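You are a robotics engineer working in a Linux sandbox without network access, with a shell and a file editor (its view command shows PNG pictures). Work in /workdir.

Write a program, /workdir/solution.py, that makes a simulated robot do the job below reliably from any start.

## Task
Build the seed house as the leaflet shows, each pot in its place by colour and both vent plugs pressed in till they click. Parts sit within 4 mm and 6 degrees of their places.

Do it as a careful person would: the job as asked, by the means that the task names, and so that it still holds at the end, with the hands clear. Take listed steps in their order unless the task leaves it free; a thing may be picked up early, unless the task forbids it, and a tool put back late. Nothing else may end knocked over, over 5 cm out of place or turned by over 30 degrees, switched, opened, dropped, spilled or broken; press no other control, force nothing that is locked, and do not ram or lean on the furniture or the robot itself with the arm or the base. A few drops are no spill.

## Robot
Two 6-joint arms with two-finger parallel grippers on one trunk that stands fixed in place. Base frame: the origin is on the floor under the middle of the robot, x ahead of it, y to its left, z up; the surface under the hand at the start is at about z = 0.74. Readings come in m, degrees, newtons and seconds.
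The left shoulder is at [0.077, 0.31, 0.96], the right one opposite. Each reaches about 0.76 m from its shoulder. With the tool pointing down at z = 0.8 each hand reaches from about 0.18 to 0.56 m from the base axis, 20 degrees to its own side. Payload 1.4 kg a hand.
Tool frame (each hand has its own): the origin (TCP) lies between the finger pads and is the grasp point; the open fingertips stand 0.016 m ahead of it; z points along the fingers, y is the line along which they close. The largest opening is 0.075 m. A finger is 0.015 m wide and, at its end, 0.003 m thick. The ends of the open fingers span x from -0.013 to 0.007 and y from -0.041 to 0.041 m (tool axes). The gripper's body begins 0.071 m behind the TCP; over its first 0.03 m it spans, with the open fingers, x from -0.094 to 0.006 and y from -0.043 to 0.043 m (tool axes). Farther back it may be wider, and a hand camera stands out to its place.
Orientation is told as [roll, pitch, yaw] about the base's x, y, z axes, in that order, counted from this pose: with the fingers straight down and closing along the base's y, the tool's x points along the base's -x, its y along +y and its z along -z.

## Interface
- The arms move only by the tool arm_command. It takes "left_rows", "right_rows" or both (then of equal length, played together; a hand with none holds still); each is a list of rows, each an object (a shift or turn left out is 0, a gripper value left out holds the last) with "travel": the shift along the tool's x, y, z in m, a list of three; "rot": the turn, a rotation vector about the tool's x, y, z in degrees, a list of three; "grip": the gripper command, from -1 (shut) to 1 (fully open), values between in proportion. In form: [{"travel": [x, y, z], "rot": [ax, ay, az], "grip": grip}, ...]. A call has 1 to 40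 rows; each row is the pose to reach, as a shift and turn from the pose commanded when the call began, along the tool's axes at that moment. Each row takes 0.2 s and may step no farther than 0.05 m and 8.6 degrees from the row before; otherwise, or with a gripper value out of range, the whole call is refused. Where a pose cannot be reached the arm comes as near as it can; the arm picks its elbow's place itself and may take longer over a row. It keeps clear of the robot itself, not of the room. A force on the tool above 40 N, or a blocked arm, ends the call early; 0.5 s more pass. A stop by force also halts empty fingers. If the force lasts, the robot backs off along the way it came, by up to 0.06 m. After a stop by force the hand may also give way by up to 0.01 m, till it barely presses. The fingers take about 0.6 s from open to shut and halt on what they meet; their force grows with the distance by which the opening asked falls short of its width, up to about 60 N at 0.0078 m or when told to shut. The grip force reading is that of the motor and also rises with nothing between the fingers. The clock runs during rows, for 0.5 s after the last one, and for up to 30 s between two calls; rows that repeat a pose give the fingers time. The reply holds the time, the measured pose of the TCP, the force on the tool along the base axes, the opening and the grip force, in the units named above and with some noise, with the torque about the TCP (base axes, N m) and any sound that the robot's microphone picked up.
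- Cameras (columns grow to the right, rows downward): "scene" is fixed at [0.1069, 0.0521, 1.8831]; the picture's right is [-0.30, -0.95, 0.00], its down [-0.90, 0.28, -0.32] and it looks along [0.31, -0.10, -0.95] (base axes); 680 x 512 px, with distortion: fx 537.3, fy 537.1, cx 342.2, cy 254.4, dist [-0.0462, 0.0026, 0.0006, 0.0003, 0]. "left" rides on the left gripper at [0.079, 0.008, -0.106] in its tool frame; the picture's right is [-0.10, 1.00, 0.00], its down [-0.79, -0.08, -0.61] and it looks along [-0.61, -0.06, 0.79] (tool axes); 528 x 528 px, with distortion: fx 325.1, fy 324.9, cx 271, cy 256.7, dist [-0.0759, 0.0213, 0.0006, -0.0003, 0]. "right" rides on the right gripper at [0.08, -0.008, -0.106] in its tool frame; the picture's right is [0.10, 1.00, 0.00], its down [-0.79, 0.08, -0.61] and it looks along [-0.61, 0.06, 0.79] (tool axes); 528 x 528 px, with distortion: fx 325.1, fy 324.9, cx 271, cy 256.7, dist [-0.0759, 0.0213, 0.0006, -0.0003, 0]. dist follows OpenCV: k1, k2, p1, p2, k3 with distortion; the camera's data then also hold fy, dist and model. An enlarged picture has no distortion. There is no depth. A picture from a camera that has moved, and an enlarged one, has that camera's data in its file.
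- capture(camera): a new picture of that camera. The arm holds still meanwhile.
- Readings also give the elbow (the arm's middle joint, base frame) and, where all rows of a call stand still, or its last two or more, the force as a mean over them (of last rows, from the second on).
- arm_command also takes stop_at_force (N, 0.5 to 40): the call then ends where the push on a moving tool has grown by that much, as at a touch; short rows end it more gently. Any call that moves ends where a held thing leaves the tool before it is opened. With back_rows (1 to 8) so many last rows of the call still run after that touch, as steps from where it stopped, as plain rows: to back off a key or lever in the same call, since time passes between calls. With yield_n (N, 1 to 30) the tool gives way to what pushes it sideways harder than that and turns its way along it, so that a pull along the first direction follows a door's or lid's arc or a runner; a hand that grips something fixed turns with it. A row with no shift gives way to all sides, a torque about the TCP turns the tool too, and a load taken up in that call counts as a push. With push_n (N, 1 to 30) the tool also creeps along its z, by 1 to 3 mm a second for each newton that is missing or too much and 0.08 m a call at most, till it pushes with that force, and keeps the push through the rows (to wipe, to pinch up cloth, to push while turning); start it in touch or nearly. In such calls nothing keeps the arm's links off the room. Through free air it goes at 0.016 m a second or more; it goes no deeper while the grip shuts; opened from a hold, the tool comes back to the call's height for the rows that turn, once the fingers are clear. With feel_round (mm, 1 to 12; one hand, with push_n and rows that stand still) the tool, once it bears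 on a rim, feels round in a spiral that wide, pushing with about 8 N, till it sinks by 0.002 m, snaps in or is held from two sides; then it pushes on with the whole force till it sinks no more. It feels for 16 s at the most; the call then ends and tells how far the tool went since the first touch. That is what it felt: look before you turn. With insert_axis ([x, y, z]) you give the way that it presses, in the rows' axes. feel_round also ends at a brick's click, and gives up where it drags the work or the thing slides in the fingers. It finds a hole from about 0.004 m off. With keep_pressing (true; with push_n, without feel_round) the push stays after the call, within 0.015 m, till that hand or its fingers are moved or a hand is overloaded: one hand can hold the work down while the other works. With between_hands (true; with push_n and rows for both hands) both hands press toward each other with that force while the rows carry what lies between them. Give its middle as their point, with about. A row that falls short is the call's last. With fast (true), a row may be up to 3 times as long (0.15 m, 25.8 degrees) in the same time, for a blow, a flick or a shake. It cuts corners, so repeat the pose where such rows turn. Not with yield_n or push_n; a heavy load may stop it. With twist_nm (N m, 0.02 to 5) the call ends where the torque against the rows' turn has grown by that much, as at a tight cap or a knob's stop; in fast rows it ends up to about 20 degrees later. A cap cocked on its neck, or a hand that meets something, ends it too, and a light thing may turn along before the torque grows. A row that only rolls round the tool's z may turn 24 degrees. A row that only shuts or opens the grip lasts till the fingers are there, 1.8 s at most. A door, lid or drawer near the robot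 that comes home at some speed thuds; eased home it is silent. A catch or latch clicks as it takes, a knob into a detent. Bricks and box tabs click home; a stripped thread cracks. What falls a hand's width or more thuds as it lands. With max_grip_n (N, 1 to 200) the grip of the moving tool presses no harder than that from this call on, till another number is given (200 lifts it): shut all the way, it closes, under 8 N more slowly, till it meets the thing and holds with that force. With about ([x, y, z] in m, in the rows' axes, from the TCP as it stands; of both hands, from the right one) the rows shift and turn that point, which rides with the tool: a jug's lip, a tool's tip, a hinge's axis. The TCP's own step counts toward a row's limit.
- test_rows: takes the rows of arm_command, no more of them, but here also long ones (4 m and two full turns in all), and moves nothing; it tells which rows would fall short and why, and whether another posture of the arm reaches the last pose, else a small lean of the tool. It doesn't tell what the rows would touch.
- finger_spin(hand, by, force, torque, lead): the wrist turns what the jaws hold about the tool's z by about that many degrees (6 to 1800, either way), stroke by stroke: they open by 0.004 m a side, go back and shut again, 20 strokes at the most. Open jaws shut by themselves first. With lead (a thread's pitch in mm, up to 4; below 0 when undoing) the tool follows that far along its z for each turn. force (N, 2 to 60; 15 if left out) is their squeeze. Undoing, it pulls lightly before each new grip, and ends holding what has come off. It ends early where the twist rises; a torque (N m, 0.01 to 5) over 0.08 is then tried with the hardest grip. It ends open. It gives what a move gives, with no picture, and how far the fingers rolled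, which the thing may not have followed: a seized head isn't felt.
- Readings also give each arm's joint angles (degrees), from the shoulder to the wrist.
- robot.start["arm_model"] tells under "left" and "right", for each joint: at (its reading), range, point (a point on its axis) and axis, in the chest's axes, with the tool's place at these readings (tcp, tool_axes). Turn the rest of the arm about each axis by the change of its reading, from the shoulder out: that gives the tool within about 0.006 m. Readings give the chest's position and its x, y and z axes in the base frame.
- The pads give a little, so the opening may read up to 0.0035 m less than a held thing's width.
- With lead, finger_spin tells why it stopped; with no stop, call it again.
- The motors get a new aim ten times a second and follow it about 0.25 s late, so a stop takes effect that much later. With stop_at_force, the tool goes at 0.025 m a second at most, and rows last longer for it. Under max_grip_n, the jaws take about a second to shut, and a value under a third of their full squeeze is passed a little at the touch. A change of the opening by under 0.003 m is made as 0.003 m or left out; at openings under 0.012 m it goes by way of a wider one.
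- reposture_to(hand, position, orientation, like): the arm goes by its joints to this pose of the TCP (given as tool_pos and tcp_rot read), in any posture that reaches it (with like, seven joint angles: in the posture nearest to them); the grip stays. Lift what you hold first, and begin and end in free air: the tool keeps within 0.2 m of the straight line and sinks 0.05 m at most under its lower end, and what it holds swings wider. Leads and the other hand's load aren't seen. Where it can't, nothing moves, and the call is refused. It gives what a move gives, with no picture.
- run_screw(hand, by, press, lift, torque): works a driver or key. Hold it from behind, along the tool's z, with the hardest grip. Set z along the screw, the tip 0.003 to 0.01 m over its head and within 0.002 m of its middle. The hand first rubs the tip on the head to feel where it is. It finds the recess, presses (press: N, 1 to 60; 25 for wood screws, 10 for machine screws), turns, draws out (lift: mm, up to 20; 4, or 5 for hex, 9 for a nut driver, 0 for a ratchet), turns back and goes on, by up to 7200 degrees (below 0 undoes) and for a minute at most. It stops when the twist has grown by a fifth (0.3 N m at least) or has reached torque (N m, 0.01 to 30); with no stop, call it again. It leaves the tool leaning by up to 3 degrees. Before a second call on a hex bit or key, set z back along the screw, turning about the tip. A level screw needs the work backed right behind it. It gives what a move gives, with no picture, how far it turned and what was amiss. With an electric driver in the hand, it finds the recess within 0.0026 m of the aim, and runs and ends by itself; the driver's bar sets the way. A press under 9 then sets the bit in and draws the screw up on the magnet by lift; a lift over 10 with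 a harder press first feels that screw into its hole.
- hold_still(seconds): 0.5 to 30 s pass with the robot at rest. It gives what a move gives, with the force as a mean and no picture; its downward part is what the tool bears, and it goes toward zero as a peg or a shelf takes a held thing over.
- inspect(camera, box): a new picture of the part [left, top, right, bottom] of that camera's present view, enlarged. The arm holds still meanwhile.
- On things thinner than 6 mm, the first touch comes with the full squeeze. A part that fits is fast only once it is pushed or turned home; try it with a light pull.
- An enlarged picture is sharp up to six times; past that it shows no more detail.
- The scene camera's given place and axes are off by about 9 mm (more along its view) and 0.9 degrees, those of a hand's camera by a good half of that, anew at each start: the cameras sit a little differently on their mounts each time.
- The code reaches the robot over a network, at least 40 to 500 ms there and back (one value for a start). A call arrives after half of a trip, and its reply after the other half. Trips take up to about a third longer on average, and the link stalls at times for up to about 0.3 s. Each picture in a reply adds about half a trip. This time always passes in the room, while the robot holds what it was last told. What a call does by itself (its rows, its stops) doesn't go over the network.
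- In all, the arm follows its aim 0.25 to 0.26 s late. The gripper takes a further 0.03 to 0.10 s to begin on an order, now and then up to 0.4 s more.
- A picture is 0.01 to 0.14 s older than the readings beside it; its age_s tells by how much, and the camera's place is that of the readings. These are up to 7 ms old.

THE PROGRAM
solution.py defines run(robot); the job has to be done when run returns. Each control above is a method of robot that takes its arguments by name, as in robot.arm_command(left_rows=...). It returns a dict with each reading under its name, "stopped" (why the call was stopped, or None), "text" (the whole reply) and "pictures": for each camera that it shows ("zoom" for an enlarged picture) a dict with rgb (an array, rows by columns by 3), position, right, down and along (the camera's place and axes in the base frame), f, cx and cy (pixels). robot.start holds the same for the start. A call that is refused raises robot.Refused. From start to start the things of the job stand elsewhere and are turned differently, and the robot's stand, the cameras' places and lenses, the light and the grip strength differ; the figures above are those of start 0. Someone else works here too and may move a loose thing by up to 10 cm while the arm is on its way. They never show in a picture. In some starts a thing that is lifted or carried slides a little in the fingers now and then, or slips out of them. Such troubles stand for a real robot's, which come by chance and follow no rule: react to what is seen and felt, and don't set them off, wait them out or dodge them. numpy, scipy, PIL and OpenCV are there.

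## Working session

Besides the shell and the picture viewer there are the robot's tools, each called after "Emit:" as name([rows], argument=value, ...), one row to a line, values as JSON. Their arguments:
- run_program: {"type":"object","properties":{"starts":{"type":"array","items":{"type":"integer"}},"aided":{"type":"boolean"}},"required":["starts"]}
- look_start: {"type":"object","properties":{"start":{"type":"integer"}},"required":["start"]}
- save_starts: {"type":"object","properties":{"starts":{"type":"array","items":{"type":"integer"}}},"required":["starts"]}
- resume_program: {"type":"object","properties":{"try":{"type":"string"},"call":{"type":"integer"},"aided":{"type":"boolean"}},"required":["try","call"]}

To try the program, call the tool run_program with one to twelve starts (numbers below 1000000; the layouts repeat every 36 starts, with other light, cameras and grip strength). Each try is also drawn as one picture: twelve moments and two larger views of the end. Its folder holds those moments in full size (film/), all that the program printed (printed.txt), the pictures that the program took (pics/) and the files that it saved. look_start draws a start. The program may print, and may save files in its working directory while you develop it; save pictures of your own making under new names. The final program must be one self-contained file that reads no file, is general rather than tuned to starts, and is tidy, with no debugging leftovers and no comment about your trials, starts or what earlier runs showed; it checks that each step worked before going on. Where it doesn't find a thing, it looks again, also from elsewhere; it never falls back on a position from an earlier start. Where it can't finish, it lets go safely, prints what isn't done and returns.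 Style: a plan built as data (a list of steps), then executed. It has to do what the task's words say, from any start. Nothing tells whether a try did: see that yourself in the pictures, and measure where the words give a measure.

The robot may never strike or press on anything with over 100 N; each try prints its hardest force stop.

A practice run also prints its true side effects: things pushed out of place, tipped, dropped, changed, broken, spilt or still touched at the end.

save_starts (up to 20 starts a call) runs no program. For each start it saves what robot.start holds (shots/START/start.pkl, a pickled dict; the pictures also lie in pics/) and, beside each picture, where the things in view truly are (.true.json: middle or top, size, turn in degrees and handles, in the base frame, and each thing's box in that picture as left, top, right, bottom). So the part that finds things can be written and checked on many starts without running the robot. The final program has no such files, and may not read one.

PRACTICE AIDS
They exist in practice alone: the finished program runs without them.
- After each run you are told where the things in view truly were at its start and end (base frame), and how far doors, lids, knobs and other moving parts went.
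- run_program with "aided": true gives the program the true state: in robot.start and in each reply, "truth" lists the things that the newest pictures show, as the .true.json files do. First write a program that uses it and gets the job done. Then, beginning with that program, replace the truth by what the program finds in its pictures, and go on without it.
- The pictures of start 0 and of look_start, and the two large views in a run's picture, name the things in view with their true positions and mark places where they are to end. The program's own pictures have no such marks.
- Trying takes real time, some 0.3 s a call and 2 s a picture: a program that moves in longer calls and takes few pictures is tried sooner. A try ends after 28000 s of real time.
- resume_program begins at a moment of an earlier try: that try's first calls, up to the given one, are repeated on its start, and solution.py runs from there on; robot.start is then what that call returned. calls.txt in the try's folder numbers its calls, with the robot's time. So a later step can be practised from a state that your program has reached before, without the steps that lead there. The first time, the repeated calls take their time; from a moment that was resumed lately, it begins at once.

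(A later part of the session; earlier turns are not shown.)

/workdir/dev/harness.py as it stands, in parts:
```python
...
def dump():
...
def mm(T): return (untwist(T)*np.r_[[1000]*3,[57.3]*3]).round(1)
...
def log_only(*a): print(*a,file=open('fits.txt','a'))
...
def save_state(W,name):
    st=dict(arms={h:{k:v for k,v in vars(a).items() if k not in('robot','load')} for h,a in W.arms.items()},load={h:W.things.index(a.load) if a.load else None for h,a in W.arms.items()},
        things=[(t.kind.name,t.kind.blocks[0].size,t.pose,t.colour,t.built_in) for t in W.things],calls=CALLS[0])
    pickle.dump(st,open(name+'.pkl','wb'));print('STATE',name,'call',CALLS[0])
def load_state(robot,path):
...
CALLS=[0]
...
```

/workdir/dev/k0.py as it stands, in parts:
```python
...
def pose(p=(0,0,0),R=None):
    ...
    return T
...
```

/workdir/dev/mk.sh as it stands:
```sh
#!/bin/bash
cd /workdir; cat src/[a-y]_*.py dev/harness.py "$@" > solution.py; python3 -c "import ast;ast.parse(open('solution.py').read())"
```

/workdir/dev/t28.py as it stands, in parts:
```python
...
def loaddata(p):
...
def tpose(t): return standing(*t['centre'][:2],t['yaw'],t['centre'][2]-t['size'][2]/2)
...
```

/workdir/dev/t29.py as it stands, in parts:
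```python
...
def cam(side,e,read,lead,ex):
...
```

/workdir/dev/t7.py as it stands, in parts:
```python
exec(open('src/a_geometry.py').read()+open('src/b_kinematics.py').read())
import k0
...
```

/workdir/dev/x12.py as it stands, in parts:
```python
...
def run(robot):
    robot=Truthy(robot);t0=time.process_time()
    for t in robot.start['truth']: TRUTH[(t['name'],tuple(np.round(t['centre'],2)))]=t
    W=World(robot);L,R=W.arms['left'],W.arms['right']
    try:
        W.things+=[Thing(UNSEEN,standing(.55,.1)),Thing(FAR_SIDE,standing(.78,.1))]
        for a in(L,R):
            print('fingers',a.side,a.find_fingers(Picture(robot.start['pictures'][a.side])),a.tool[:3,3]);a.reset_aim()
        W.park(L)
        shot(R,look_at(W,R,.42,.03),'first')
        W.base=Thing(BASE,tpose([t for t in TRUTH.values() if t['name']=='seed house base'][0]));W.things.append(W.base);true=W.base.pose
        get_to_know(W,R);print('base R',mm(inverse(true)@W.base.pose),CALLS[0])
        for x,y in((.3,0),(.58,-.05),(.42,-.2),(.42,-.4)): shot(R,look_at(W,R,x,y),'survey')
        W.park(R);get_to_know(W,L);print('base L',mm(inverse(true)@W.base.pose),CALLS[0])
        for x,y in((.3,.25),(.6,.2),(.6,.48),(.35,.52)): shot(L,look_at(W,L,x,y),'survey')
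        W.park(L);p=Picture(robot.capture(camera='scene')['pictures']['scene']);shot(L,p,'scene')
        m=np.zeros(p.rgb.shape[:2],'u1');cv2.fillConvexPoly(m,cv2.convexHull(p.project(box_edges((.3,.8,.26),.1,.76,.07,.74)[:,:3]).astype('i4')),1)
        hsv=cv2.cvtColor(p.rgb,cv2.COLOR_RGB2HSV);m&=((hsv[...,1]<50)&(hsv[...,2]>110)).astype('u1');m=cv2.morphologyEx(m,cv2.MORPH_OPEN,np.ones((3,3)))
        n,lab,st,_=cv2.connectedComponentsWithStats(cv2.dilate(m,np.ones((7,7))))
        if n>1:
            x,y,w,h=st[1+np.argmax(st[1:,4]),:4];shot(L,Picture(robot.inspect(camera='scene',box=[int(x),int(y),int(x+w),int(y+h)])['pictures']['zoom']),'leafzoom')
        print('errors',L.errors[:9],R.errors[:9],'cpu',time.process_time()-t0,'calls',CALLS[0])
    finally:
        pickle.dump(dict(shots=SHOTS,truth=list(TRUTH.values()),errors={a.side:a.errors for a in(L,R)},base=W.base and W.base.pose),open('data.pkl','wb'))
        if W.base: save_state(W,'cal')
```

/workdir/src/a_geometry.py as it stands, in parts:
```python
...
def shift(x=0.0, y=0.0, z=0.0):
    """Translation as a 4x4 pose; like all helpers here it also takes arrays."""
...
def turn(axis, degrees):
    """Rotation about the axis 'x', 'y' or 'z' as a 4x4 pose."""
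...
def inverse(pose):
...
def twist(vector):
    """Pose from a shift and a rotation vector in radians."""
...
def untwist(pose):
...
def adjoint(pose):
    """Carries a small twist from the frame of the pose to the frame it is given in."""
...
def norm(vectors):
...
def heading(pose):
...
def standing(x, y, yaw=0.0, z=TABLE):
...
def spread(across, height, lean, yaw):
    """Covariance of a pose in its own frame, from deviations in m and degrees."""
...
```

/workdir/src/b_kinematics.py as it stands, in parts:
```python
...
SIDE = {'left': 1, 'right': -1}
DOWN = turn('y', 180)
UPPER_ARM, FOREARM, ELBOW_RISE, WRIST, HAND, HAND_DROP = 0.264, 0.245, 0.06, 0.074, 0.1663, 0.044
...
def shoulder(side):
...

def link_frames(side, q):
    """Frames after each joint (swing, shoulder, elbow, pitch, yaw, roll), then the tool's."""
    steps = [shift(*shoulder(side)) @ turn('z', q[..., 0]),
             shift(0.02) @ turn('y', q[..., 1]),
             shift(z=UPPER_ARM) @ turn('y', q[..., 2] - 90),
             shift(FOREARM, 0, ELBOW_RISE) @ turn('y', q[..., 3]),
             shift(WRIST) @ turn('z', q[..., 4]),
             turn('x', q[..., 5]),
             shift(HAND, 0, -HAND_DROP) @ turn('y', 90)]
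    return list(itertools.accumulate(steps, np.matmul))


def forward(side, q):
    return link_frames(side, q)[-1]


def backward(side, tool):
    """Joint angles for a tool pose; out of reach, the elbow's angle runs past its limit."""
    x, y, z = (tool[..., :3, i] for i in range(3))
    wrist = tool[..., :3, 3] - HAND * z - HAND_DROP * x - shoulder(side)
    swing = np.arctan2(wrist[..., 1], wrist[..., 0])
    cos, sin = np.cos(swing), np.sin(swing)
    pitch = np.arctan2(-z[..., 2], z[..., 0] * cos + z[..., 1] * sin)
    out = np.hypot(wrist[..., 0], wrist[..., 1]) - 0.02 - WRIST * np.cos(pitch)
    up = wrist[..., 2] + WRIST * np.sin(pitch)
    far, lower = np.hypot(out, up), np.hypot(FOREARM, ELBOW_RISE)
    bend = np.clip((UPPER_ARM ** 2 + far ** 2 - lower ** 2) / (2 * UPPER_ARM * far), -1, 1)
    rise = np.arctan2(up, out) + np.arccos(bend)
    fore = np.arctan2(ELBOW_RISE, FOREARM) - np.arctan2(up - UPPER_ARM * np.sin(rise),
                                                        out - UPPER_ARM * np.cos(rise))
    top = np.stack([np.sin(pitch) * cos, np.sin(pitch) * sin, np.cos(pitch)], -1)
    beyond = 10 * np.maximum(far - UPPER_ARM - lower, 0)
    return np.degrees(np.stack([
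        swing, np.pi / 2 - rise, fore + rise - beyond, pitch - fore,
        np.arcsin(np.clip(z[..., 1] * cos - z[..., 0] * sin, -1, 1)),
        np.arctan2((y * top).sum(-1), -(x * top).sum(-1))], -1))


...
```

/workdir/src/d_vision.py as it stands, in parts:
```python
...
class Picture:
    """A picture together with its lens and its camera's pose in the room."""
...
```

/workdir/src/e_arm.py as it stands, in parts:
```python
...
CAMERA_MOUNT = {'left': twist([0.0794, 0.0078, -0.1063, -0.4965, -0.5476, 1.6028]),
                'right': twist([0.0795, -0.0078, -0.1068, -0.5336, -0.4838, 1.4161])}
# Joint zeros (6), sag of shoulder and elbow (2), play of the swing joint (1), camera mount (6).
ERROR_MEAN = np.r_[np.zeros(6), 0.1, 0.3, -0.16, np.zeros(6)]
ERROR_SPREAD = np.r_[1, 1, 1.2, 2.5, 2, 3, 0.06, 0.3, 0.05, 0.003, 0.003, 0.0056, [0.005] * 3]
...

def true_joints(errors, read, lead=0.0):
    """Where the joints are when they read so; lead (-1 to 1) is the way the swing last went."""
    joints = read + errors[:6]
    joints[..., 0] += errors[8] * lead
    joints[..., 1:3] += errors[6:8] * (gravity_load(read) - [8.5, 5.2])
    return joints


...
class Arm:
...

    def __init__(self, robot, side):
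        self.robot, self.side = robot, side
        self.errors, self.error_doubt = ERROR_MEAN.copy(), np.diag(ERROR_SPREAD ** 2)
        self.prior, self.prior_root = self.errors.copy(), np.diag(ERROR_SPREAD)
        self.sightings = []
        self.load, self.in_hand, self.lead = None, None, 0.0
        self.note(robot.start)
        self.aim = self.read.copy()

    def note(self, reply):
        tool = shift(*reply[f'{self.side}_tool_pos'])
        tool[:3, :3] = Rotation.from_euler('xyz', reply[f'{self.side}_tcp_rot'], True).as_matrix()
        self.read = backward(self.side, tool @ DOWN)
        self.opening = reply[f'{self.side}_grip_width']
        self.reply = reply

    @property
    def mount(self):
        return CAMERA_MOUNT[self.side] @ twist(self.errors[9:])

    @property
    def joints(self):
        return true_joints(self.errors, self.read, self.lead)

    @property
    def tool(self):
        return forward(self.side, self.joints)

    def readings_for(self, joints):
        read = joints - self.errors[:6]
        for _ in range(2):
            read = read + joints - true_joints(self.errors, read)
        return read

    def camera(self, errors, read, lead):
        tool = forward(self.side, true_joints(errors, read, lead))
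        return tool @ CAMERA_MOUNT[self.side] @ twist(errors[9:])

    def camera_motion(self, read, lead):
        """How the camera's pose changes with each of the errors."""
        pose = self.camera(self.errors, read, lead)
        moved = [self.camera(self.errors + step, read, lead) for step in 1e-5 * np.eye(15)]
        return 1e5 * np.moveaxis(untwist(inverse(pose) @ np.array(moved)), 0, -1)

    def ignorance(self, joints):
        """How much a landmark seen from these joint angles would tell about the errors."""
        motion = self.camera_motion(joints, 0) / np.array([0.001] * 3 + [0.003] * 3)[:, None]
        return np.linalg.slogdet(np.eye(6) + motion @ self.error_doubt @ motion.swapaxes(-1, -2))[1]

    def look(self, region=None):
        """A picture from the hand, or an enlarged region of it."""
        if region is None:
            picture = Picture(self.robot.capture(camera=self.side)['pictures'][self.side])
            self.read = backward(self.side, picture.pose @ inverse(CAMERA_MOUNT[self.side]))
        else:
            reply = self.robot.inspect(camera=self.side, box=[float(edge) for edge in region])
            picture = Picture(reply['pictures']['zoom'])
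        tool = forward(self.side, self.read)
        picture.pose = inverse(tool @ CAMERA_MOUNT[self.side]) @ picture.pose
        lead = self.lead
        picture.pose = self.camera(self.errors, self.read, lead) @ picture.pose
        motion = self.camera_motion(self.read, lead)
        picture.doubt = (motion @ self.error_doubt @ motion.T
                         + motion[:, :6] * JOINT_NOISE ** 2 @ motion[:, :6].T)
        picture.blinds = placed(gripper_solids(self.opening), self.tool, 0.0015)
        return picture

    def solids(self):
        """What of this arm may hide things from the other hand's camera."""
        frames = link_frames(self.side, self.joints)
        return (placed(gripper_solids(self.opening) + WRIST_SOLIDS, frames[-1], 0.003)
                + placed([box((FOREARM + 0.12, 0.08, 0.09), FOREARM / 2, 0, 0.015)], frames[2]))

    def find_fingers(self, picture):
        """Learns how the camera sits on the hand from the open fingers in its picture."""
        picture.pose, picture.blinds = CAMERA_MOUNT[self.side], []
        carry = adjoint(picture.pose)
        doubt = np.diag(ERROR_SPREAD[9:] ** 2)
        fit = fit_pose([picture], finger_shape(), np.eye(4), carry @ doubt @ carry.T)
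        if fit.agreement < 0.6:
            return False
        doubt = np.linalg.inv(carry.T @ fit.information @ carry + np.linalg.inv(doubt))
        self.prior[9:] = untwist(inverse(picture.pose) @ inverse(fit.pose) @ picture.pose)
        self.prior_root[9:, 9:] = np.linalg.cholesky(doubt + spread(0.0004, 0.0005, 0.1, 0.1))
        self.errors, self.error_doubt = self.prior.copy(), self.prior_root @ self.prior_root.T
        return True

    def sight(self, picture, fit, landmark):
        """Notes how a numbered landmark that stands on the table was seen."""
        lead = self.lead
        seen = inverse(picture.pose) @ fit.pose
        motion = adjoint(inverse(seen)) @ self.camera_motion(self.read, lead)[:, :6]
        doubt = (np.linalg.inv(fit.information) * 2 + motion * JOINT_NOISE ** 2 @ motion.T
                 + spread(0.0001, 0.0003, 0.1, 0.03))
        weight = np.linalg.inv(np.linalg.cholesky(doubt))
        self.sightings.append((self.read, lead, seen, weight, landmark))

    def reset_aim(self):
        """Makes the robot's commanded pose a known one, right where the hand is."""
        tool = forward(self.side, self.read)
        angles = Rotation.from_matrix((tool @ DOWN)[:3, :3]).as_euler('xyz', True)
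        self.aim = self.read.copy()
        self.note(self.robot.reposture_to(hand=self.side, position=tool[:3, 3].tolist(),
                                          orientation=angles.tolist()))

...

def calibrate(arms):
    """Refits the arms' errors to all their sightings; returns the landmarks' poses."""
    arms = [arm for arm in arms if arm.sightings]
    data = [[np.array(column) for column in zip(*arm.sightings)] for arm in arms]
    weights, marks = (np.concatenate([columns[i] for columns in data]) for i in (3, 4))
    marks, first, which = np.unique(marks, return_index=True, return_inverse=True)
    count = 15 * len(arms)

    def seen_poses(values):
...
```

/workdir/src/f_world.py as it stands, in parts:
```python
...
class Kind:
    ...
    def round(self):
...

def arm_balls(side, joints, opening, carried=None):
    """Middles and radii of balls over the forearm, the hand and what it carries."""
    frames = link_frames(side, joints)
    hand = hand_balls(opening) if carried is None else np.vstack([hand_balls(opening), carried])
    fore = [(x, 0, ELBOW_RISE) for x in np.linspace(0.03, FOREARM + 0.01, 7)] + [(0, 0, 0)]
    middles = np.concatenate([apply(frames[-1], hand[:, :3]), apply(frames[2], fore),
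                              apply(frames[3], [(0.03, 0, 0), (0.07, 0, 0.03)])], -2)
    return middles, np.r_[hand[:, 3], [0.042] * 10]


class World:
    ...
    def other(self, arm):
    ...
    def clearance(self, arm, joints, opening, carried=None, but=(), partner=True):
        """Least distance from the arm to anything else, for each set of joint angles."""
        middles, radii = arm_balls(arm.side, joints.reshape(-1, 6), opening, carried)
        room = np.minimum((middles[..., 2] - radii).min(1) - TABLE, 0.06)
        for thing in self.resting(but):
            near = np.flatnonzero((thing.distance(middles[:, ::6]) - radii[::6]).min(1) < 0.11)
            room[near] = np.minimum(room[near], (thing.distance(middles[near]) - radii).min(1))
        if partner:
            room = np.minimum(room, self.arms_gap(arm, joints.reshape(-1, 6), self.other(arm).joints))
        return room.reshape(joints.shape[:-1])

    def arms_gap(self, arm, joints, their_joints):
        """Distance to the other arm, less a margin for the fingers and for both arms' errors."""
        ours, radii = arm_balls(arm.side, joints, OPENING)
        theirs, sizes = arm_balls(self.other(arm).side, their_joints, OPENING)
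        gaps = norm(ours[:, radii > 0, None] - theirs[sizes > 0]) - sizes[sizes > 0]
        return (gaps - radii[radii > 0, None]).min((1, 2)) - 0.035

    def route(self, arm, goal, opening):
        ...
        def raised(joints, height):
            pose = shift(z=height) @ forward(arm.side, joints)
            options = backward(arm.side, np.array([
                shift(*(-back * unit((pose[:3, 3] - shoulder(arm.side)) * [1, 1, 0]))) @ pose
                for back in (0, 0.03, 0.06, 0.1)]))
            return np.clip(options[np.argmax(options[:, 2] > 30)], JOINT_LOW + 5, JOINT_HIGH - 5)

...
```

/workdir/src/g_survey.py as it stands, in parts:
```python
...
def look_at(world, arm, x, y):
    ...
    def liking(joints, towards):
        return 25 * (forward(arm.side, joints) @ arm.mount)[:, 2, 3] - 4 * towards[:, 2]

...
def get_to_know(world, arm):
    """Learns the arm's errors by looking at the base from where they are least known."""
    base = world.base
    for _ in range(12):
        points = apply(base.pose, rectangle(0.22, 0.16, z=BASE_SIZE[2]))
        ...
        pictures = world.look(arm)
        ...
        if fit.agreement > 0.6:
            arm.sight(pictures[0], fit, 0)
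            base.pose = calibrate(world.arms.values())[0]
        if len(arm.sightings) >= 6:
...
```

```bash
cd /workdir && cat > dev/t31.py <<'E'
exec(open('/workdir/dev/t29.py').read().split("for p in sorted")[0])
from scipy.optimize import minimize
sp=np.r_[[.015]*3,np.zeros(11)];LIN=[]
for p in sorted(glob.glob('runs/030_start*')):
    st=pickle.load(open(p+'/cal.pkl','rb'));D=loaddata(p);B=tpose([t for t in D['truth'] if t['name']=='seed house base'][0])
    S=pickle.load(open('shots/%s/start.pkl'%p.split('start')[1],'rb'));qs={}
    for h in SIDE:
        tool=shift(*S[h+'_tool_pos']);tool[:3,:3]=Rotation.from_euler('xyz',S[h+'_tcp_rot'],True).as_matrix();qs[h]=backward(h,tool@DOWN)
    def data(v):   # per arm: 9 errors, 6 whitened mount, 3 shift(mm); base 3 whitened
        base=B@standing(v[36]*.0003,v[37]*.0003,v[38]*.3,0);r=[]
        for i,h in enumerate(SIDE):
            a=st['arms'][h];read,lead,seen,w,_=[np.array(c) for c in zip(*a['sightings'])];u=v[18*i:18*i+18]
            e=np.r_[u[:9],a['prior'][9:]+a['prior_root'][9:,9:]@u[9:15]]
            r.append((w@untwist(inverse(base)@cam(h,e,read,lead,np.r_[u[15:]/1000,np.zeros(11)])@seen)[...,None]).ravel())
        return np.concatenate(r)
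    sd=np.r_[np.tile(np.r_[ERROR_SPREAD[:9],np.ones(6),[15]*3],2),1,1,1];mu=np.r_[np.tile(np.r_[ERROR_MEAN[:9],np.zeros(9)],2),0,0,0]
    R=least_squares(lambda v:np.r_[data(v),(v-mu)/sd],mu,method='lm');J=R.jac[:72];LIN.append((J,J@R.x-R.fun[:72],qs,B[:3,3]))
pickle.dump(LIN,open('dev/lin.pkl','wb'))
def nll(P,mode,show=False):
    pos,c,sd,ssh,sag,noise=P[:3]/10,P[3:6],np.exp(P[6:14]),np.exp(P[14:17]),P[17:19],np.exp(P[19]);tot=0
    for J,y,qs,b in LIN:
        A=np.zeros((39,39));mu=np.zeros(39);A[36:,36:]=np.eye(3)
        for i,h in enumerate(SIDE):
            q0=qs[h] if mode=='start' else backward(h,shift(*(pos*[1,SIDE[h],1]+(b*[1,1,0] if mode=='base' else 0)))@turn('z',P[20]*10*SIDE[h])@turn('y',-P[21]*10)@DOWN)
            G=-(forward(h,q0+.01*np.eye(6))-forward(h,q0))[:,:3,3].T*1e5
            o=18*i;A[o:o+18,o:o+18]=np.diag(np.r_[sd,.05,np.ones(6),ssh]);A[o+15:o+18,o:o+6]=G*sd[:6];mu[o+6:o+9]=*(sag/10),-.16;mu[o+15:o+18]=c*[1,SIDE[h],1]
        C=J@A@A.T@J.T+noise**2*np.eye(72);r=y-J@mu;Lc=np.linalg.cholesky(C);z=np.linalg.solve(Lc,r);tot+=z@z/2+np.log(np.diag(Lc)).sum()
    return tot
for mode,pos in(('start',[3,3,9]),('fixed',[3.5,2,9]),('base',[-.5,.5,9])):
    P=np.r_[pos,0,0,0,np.log([.6,.4,.6,2,1.5,2.5,.04,.2]),np.log([2,2,1]),.5,3,np.log(.7),0,0]
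    R=minimize(nll,P,args=(mode,),method='L-BFGS-B',options=dict(maxiter=60));P=R.x
    print(mode,round(R.fun,1),'pos',P[:3]/10,'c',P[3:6],'sd',np.exp(P[6:14]),'ssh',np.exp(P[14:17]),'sag',P[17:19]/10,'noise',np.exp(P[19]),P[20:]*10)
E
OMP_NUM_THREADS=1 timeout 550 python3 dev/t31.py
```

```text
start 798.1 pos [0.3 0.3 0.9] c [-2.101 -1.246 -1.75 ] sd [0.523 0.082 0.012 2.059 1.363 2.463 0.018 0.16 ] ssh [2.209 3.626 0.714] sag [0.015 0.189] noise 0.8108255485634173 [0. 0.]
fixed 758.7 pos [0.402 0.294 1.008] c [-2.58   1.523 -1.573] sd [0.49  0.05  0.017 2.064 1.363 2.462 0.017 0.157] ssh [1.094 0.882 0.694] sag [0.015 0.185] noise 0.8143697001919228 [13.515  1.302]
base 764.6 pos [-0.023  0.266  0.945] c [-2.5    1.595 -1.578] sd [0.49  0.044 0.004 2.067 1.373 2.473 0.016 0.152] ssh [1.202 1.44  0.656] sag [0.016 0.196] noise 0.8146061510378589 [13.519  1.088]
```

```bash
cd /workdir && cat > dev/t32.py <<'E'
exec(open('/workdir/dev/lib.py').read())
from scipy.optimize import minimize
LIN=pickle.load(open('dev/lin.pkl','rb'));print(backward('left',shift(.402,.294,1.008)@turn('z',13.5)@DOWN))
def nll(P,mode):
    tot=0;sd,ssh,sag,noise=np.exp(P[6:14]),np.exp(P[14:17]),P[17:19],np.exp(P[19])
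    for J,y,qs,b in LIN:
        A=np.zeros((39,39));mu=np.zeros(39);A[36:,36:]=np.eye(3)
        for i,h in enumerate(SIDE):
            q0=backward(h,shift(P[0]/10,P[1]/10*SIDE[h],1.)@turn('z',P[2]*10*SIDE[h])@DOWN)
            G=-(forward(h,q0+.01*np.eye(6))-forward(h,q0))[:,:3,3].T*1e5
            if mode=='noJ1': G[:,0]=0
            o=18*i;A[o:o+18,o:o+18]=np.diag(np.r_[sd,.05,np.ones(6),ssh]);A[o+15:o+18,o:o+6]=G*sd[:6];mu[o+6:o+9]=*(sag/10),-.16;mu[o+15:o+18]=P[3:6]*[1,SIDE[h],1]
            if mode=='means': mu[o+1:o+4]=P[20:23]
        C=J@A@A.T@J.T+noise**2*np.eye(72);r=y-J@mu;Lc=np.linalg.cholesky(C);z=np.linalg.solve(Lc,r);tot+=z@z/2+np.log(np.diag(Lc)).sum()
    return tot
for mode in('all','noJ1','means'):
    P=np.r_[4,2.9,1.3,-2.5,1.5,-1.5,np.log([.5,.1,.1,2,1.4,2.5,.02,.16]),np.log([1,1,.7]),.15,1.9,np.log(.8),0,0,0]
    R=minimize(nll,P,args=(mode,),method='L-BFGS-B',options=dict(maxiter=50));P=R.x
    print(mode,round(R.fun,1),'pos',P[:3],'c',P[3:6],'sd',np.exp(P[6:14]),'ssh',np.exp(P[14:17]),'sag',P[17:19]/10,'noise',np.exp(P[19]),P[20:])
E
OMP_NUM_THREADS=1 timeout 550 python3 dev/t32.py
```

```text
[  0.636  26.554  65.276  88.171   0.    -12.864]
all 759.2 pos [4.014 2.921 1.451] c [-2.59   1.512 -1.604] sd [0.491 0.007 0.01  2.068 1.364 2.461 0.016 0.155] ssh [1.078 0.883 0.721] sag [0.016 0.184] noise 0.8152631107783366 [0. 0. 0.]
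noJ1 777.1 pos [4.307 2.733 1.636] c [-2.492  0.062 -1.615] sd [0.374 0.013 0.012 2.069 1.348 2.459 0.017 0.153] ssh [1.267 1.92  0.718] sag [0.015 0.181] noise 0.8206959314742752 [0. 0. 0.]
means 758.1 pos [4.018 2.914 1.582] c [-3.474  1.492 -0.939] sd [0.499 0.039 0.034 2.047 1.367 2.456 0.017 0.16 ] ssh [1.102 0.904 0.721] sag [0.013 0.169] noise 0.8129766004328073 [ 0.012  0.103 -0.319]
```

```bash
cd /workdir && cp -r src src_v2 && python3 - <<'E'
import re
s=open('src/b_kinematics.py').read()
s=s.replace("def link_frames(side, q):","def link_frames(root, q):").replace("shift(*shoulder(side)) @ turn('z', q[..., 0])","shift(*root) @ turn('z', q[..., 0])")
s=s.replace("def forward(side, q):\n    return link_frames(side, q)[-1]","def forward(root, q):\n    return link_frames(root, q)[-1]")
s=s.replace("def backward(side, tool):","def backward(root, tool):").replace("- HAND_DROP * x - shoulder(side)","- HAND_DROP * x - root")
open('src/b_kinematics.py','w').write(s)

s=open('src/e_arm.py').read()
a=s.index("# Joint zeros");b=s.index("def true_joints")
s=s[:a]+'''# The errors of an arm: joint zeros (6), sag of shoulder and elbow (2), play of the swing joint (1),
# the camera's seat on the hand (6) and the shoulder's place (3).
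ERROR_MEAN = np.r_[np.zeros(6), 0.02, 0.19, -0.16, np.zeros(9)]
ERROR_SPREAD = np.r_[0.55, 0.15, 0.2, 2.2, 1.5, 2.6, 0.03, 0.17, 0.05,
                     0.003, 0.003, 0.0056, [0.005] * 3, 0.0012, 0.001, 0.0008]
CAMERA_ERRORS = slice(9, 15)
JOINT_NOISE = np.array([0.06, 0.06, 0.06, 0.08, 0.08, 0.08])


def true_root(side, errors):
    """Where the shoulder seems to be: the tool's place reads true in one posture."""
    posture = np.array([0.6 * SIDE[side], 26.5, 65.3, 88.2, 0, -13.5 * SIDE[side]])
    right, wrong = forward(np.zeros(3), np.array([posture, posture + errors[:6]]))[:, :3, 3]
    return shoulder(side) + [-0.0026, 0.0015 * SIDE[side], -0.0016] + errors[15:] + right - wrong


'''+s[b:]
a=s.index("    def __init__(self, robot, side):");b=s.index("    def camera_motion")
s=s[:a]+'''    def __init__(self, robot, side):
        self.robot, self.side = robot, side
        self.prior, self.prior_root = ERROR_MEAN.copy(), np.diag(ERROR_SPREAD)
        self.learn(np.zeros(18), np.eye(18))
        self.sightings = []
        self.load, self.in_hand, self.lead = None, None, 0.0
        self.note(robot.start)
        self.aim = self.read.copy()

    def learn(self, values, doubt):
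        """Takes on new errors, given in units of their prior spread."""
        self.errors = self.prior + self.prior_root @ values
        self.error_doubt = self.prior_root @ doubt @ self.prior_root.T
        self.root = true_root(self.side, self.errors)
        self.mount = CAMERA_MOUNT[self.side] @ twist(self.errors[CAMERA_ERRORS])

    def note(self, reply):
        tool = shift(*reply[f'{self.side}_tool_pos'])
        tool[:3, :3] = Rotation.from_euler('xyz', reply[f'{self.side}_tcp_rot'], True).as_matrix()
        self.read = backward(shoulder(self.side), tool @ DOWN)
        self.opening = reply[f'{self.side}_grip_width']
        self.reply = reply

    def tool_at(self, joints):
        return forward(self.root, joints)

    def joints_for(self, tool):
        return backward(self.root, tool)

    @property
    def joints(self):
        return true_joints(self.errors, self.read, self.lead)

    @property
    def tool(self):
        return self.tool_at(self.joints)

    def readings_for(self, joints):
        read = joints - self.errors[:6]
        for _ in range(2):
            read = read + joints - true_joints(self.errors, read)
        return read

    def camera(self, errors, read, lead):
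        tool = forward(true_root(self.side, errors), true_joints(errors, read, lead))
        return tool @ CAMERA_MOUNT[self.side] @ twist(errors[CAMERA_ERRORS])

'''+s[b:]
s=s.replace("1e-5 * np.eye(15)","1e-5 * np.eye(18)")
s=s.replace("self.read = backward(self.side, picture.pose @ inverse(CAMERA_MOUNT[self.side]))","self.read = backward(shoulder(self.side), picture.pose @ inverse(CAMERA_MOUNT[self.side]))")
s=s.replace('''        tool = forward(self.side, self.read)
        picture.pose = inverse(tool @ CAMERA_MOUNT[self.side]) @ picture.pose
        lead = self.lead
        picture.pose = self.camera(self.errors, self.read, lead) @ picture.pose
        motion = self.camera_motion(self.read, lead)
        picture.doubt = (motion @ self.error_doubt @ motion.T
                         + motion[:, :6] * JOINT_NOISE ** 2 @ motion[:, :6].T)
''','''        told = forward(shoulder(self.side), self.read) @ CAMERA_MOUNT[self.side]
        picture.pose = self.tool @ self.mount @ inverse(told) @ picture.pose
        motion = self.camera_motion(self.read, self.lead)
        picture.doubt = motion @ self.error_doubt @ motion.T + self.jitter()
''')
s=s.replace('''    def ignorance(''','''    def jitter(self):
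        """Covariance of the camera's pose that no calibration takes away."""
        poses = self.tool_at(self.joints + np.diag(JOINT_NOISE)) @ self.mount
        steps = untwist(inverse(self.tool @ self.mount) @ poses)
        return steps.T @ steps

    def ignorance(''')
s=s.replace("link_frames(self.side, self.joints)","link_frames(self.root, self.joints)")
s=s.replace("np.diag(ERROR_SPREAD[9:] ** 2)","np.diag(ERROR_SPREAD[CAMERA_ERRORS] ** 2)")
s=s.replace('''        self.prior[9:] = untwist(inverse(picture.pose) @ inverse(fit.pose) @ picture.pose)
        self.prior_root[9:, 9:] = np.linalg.cholesky(doubt + spread(0.0004, 0.0005, 0.1, 0.1))
        self.errors, self.error_doubt = self.prior.copy(), self.prior_root @ self.prior_root.T
''','''        doubt += spread(0.0004, 0.0005, 0.1, 0.1)
        self.prior[CAMERA_ERRORS] = untwist(inverse(fit.pose @ picture.pose) @ picture.pose)
        self.prior_root[CAMERA_ERRORS, CAMERA_ERRORS] = np.linalg.cholesky(doubt)
        self.learn(np.zeros(18), np.eye(18))
''')
a=s.index("    def sight(");b=s.index("    def reset_aim")
s=s[:a]+'''    def sight(self, picture, fit):
        """Notes how the landmark was seen."""
        seen = inverse(picture.pose) @ fit.pose
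        carry = adjoint(inverse(seen))
        doubt = (np.linalg.inv(fit.information) * 2 + carry @ self.jitter() @ carry.T
                 + spread(0.0001, 0.0003, 0.1, 0.03))
        self.sightings.append((self.read, self.lead, seen, np.linalg.inv(np.linalg.cholesky(doubt))))

'''+s[b:]
s=s.replace("        tool = forward(self.side, self.read)\n        angles","        tool = forward(shoulder(self.side), self.read)\n        angles")
s=s.replace("forward(self.side, ","self.tool_at(").replace("backward(self.side, ","self.joints_for(")
a=s.index("def calibrate(")
s=s[:a]+'''def calibrate(arms, landmark):
    """Refits the arms' errors to all their sightings of a thing on the table; returns its pose."""
    data = [[np.array(column) for column in zip(*arm.sightings)] for arm in arms]

    def stands(values):
        return standing(*(values[-3:] * [0.01, 0.01, 1]))

    def misfit(values):
        rows = [values[:-3]]
        for arm, own, (read, lead, seen, weight) in zip(arms, values[:-3].reshape(-1, 18), data):
            poses = arm.camera(arm.prior + arm.prior_root @ own, read, lead) @ seen
            off = (weight @ untwist(inverse(stands(values)) @ poses)[..., None])[..., 0]
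            rows.append((off / (1 + norm(off)[:, None] ** 2 / 30) ** 0.3).ravel())
        return np.concatenate(rows)

    start = np.r_[np.zeros(18 * len(arms)), landmark[:2, 3] / 0.01, heading(landmark)]
    result = least_squares(misfit, start, method='lm', max_nfev=25 * len(start))
    doubt = np.linalg.inv(result.jac.T @ result.jac)
    for index, arm in enumerate(arms):
        own = slice(18 * index, 18 * index + 18)
        arm.learn(result.x[own], doubt[own, own])
    return stands(result.x)
'''
open('src/e_arm.py','w').write(s)
for f in('src/f_world.py','src/g_survey.py','src/h_skills.py'):
    s=open(f).read()
    s=s.replace("forward(arm.side, ","arm.tool_at(").replace("backward(arm.side, ","arm.joints_for(")
    s=s.replace("def arm_balls(side, joints","def arm_balls(arm, joints").replace("link_frames(side, joints)","link_frames(arm.root, joints)").replace("arm_balls(arm.side,","arm_balls(arm,").replace("arm_balls(self.other(arm).side,","arm_balls(self.other(arm),").replace("shoulder(arm.side)","arm.root")
    s=s.replace("arm.sight(pictures[0], fit, 0)","arm.sight(pictures[0], fit)").replace("calibrate(world.arms.values())[0]","calibrate([arm for arm in world.arms.values() if arm.sightings], fit.pose)")
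    open(f,'w').write(s)
s=open('dev/x12.py').read()
s=s.replace("print('fingers',a.side,a.find_fingers(Picture(robot.start['pictures'][a.side])),a.tool[:3,3]);","assert a.find_fingers(Picture(robot.start['pictures'][a.side]));")
s=s.replace("print('base R',mm(inverse(true)@W.base.pose),CALLS[0])","pass").replace("        print('errors',L.errors[:9],R.errors[:9],'cpu',time.process_time()-t0,'calls',CALLS[0])\n","")
open('dev/x12.py','w').write(s)
s=open('dev/harness.py').read()
s=s.replace(";print('STATE',name,'call',CALLS[0])",";log_only('STATE',name,'call',CALLS[0])")
open('dev/harness.py','w').write(s)
E
grep -n "side" src/[e-h]*.py | grep -E "forward|backward|link_frames"; dev/mk.sh dev/x12.py
```

```text
src/e_arm.py:57:        self.read = backward(shoulder(self.side), tool @ DOWN)
src/e_arm.py:82:        tool = forward(true_root(self.side, errors), true_joints(errors, read, lead))
src/e_arm.py:106:            self.read = backward(shoulder(self.side), picture.pose @ inverse(CAMERA_MOUNT[self.side]))
src/e_arm.py:110:        told = forward(shoulder(self.side), self.read) @ CAMERA_MOUNT[self.side]
src/e_arm.py:148:        tool = forward(shoulder(self.side), self.read)
```

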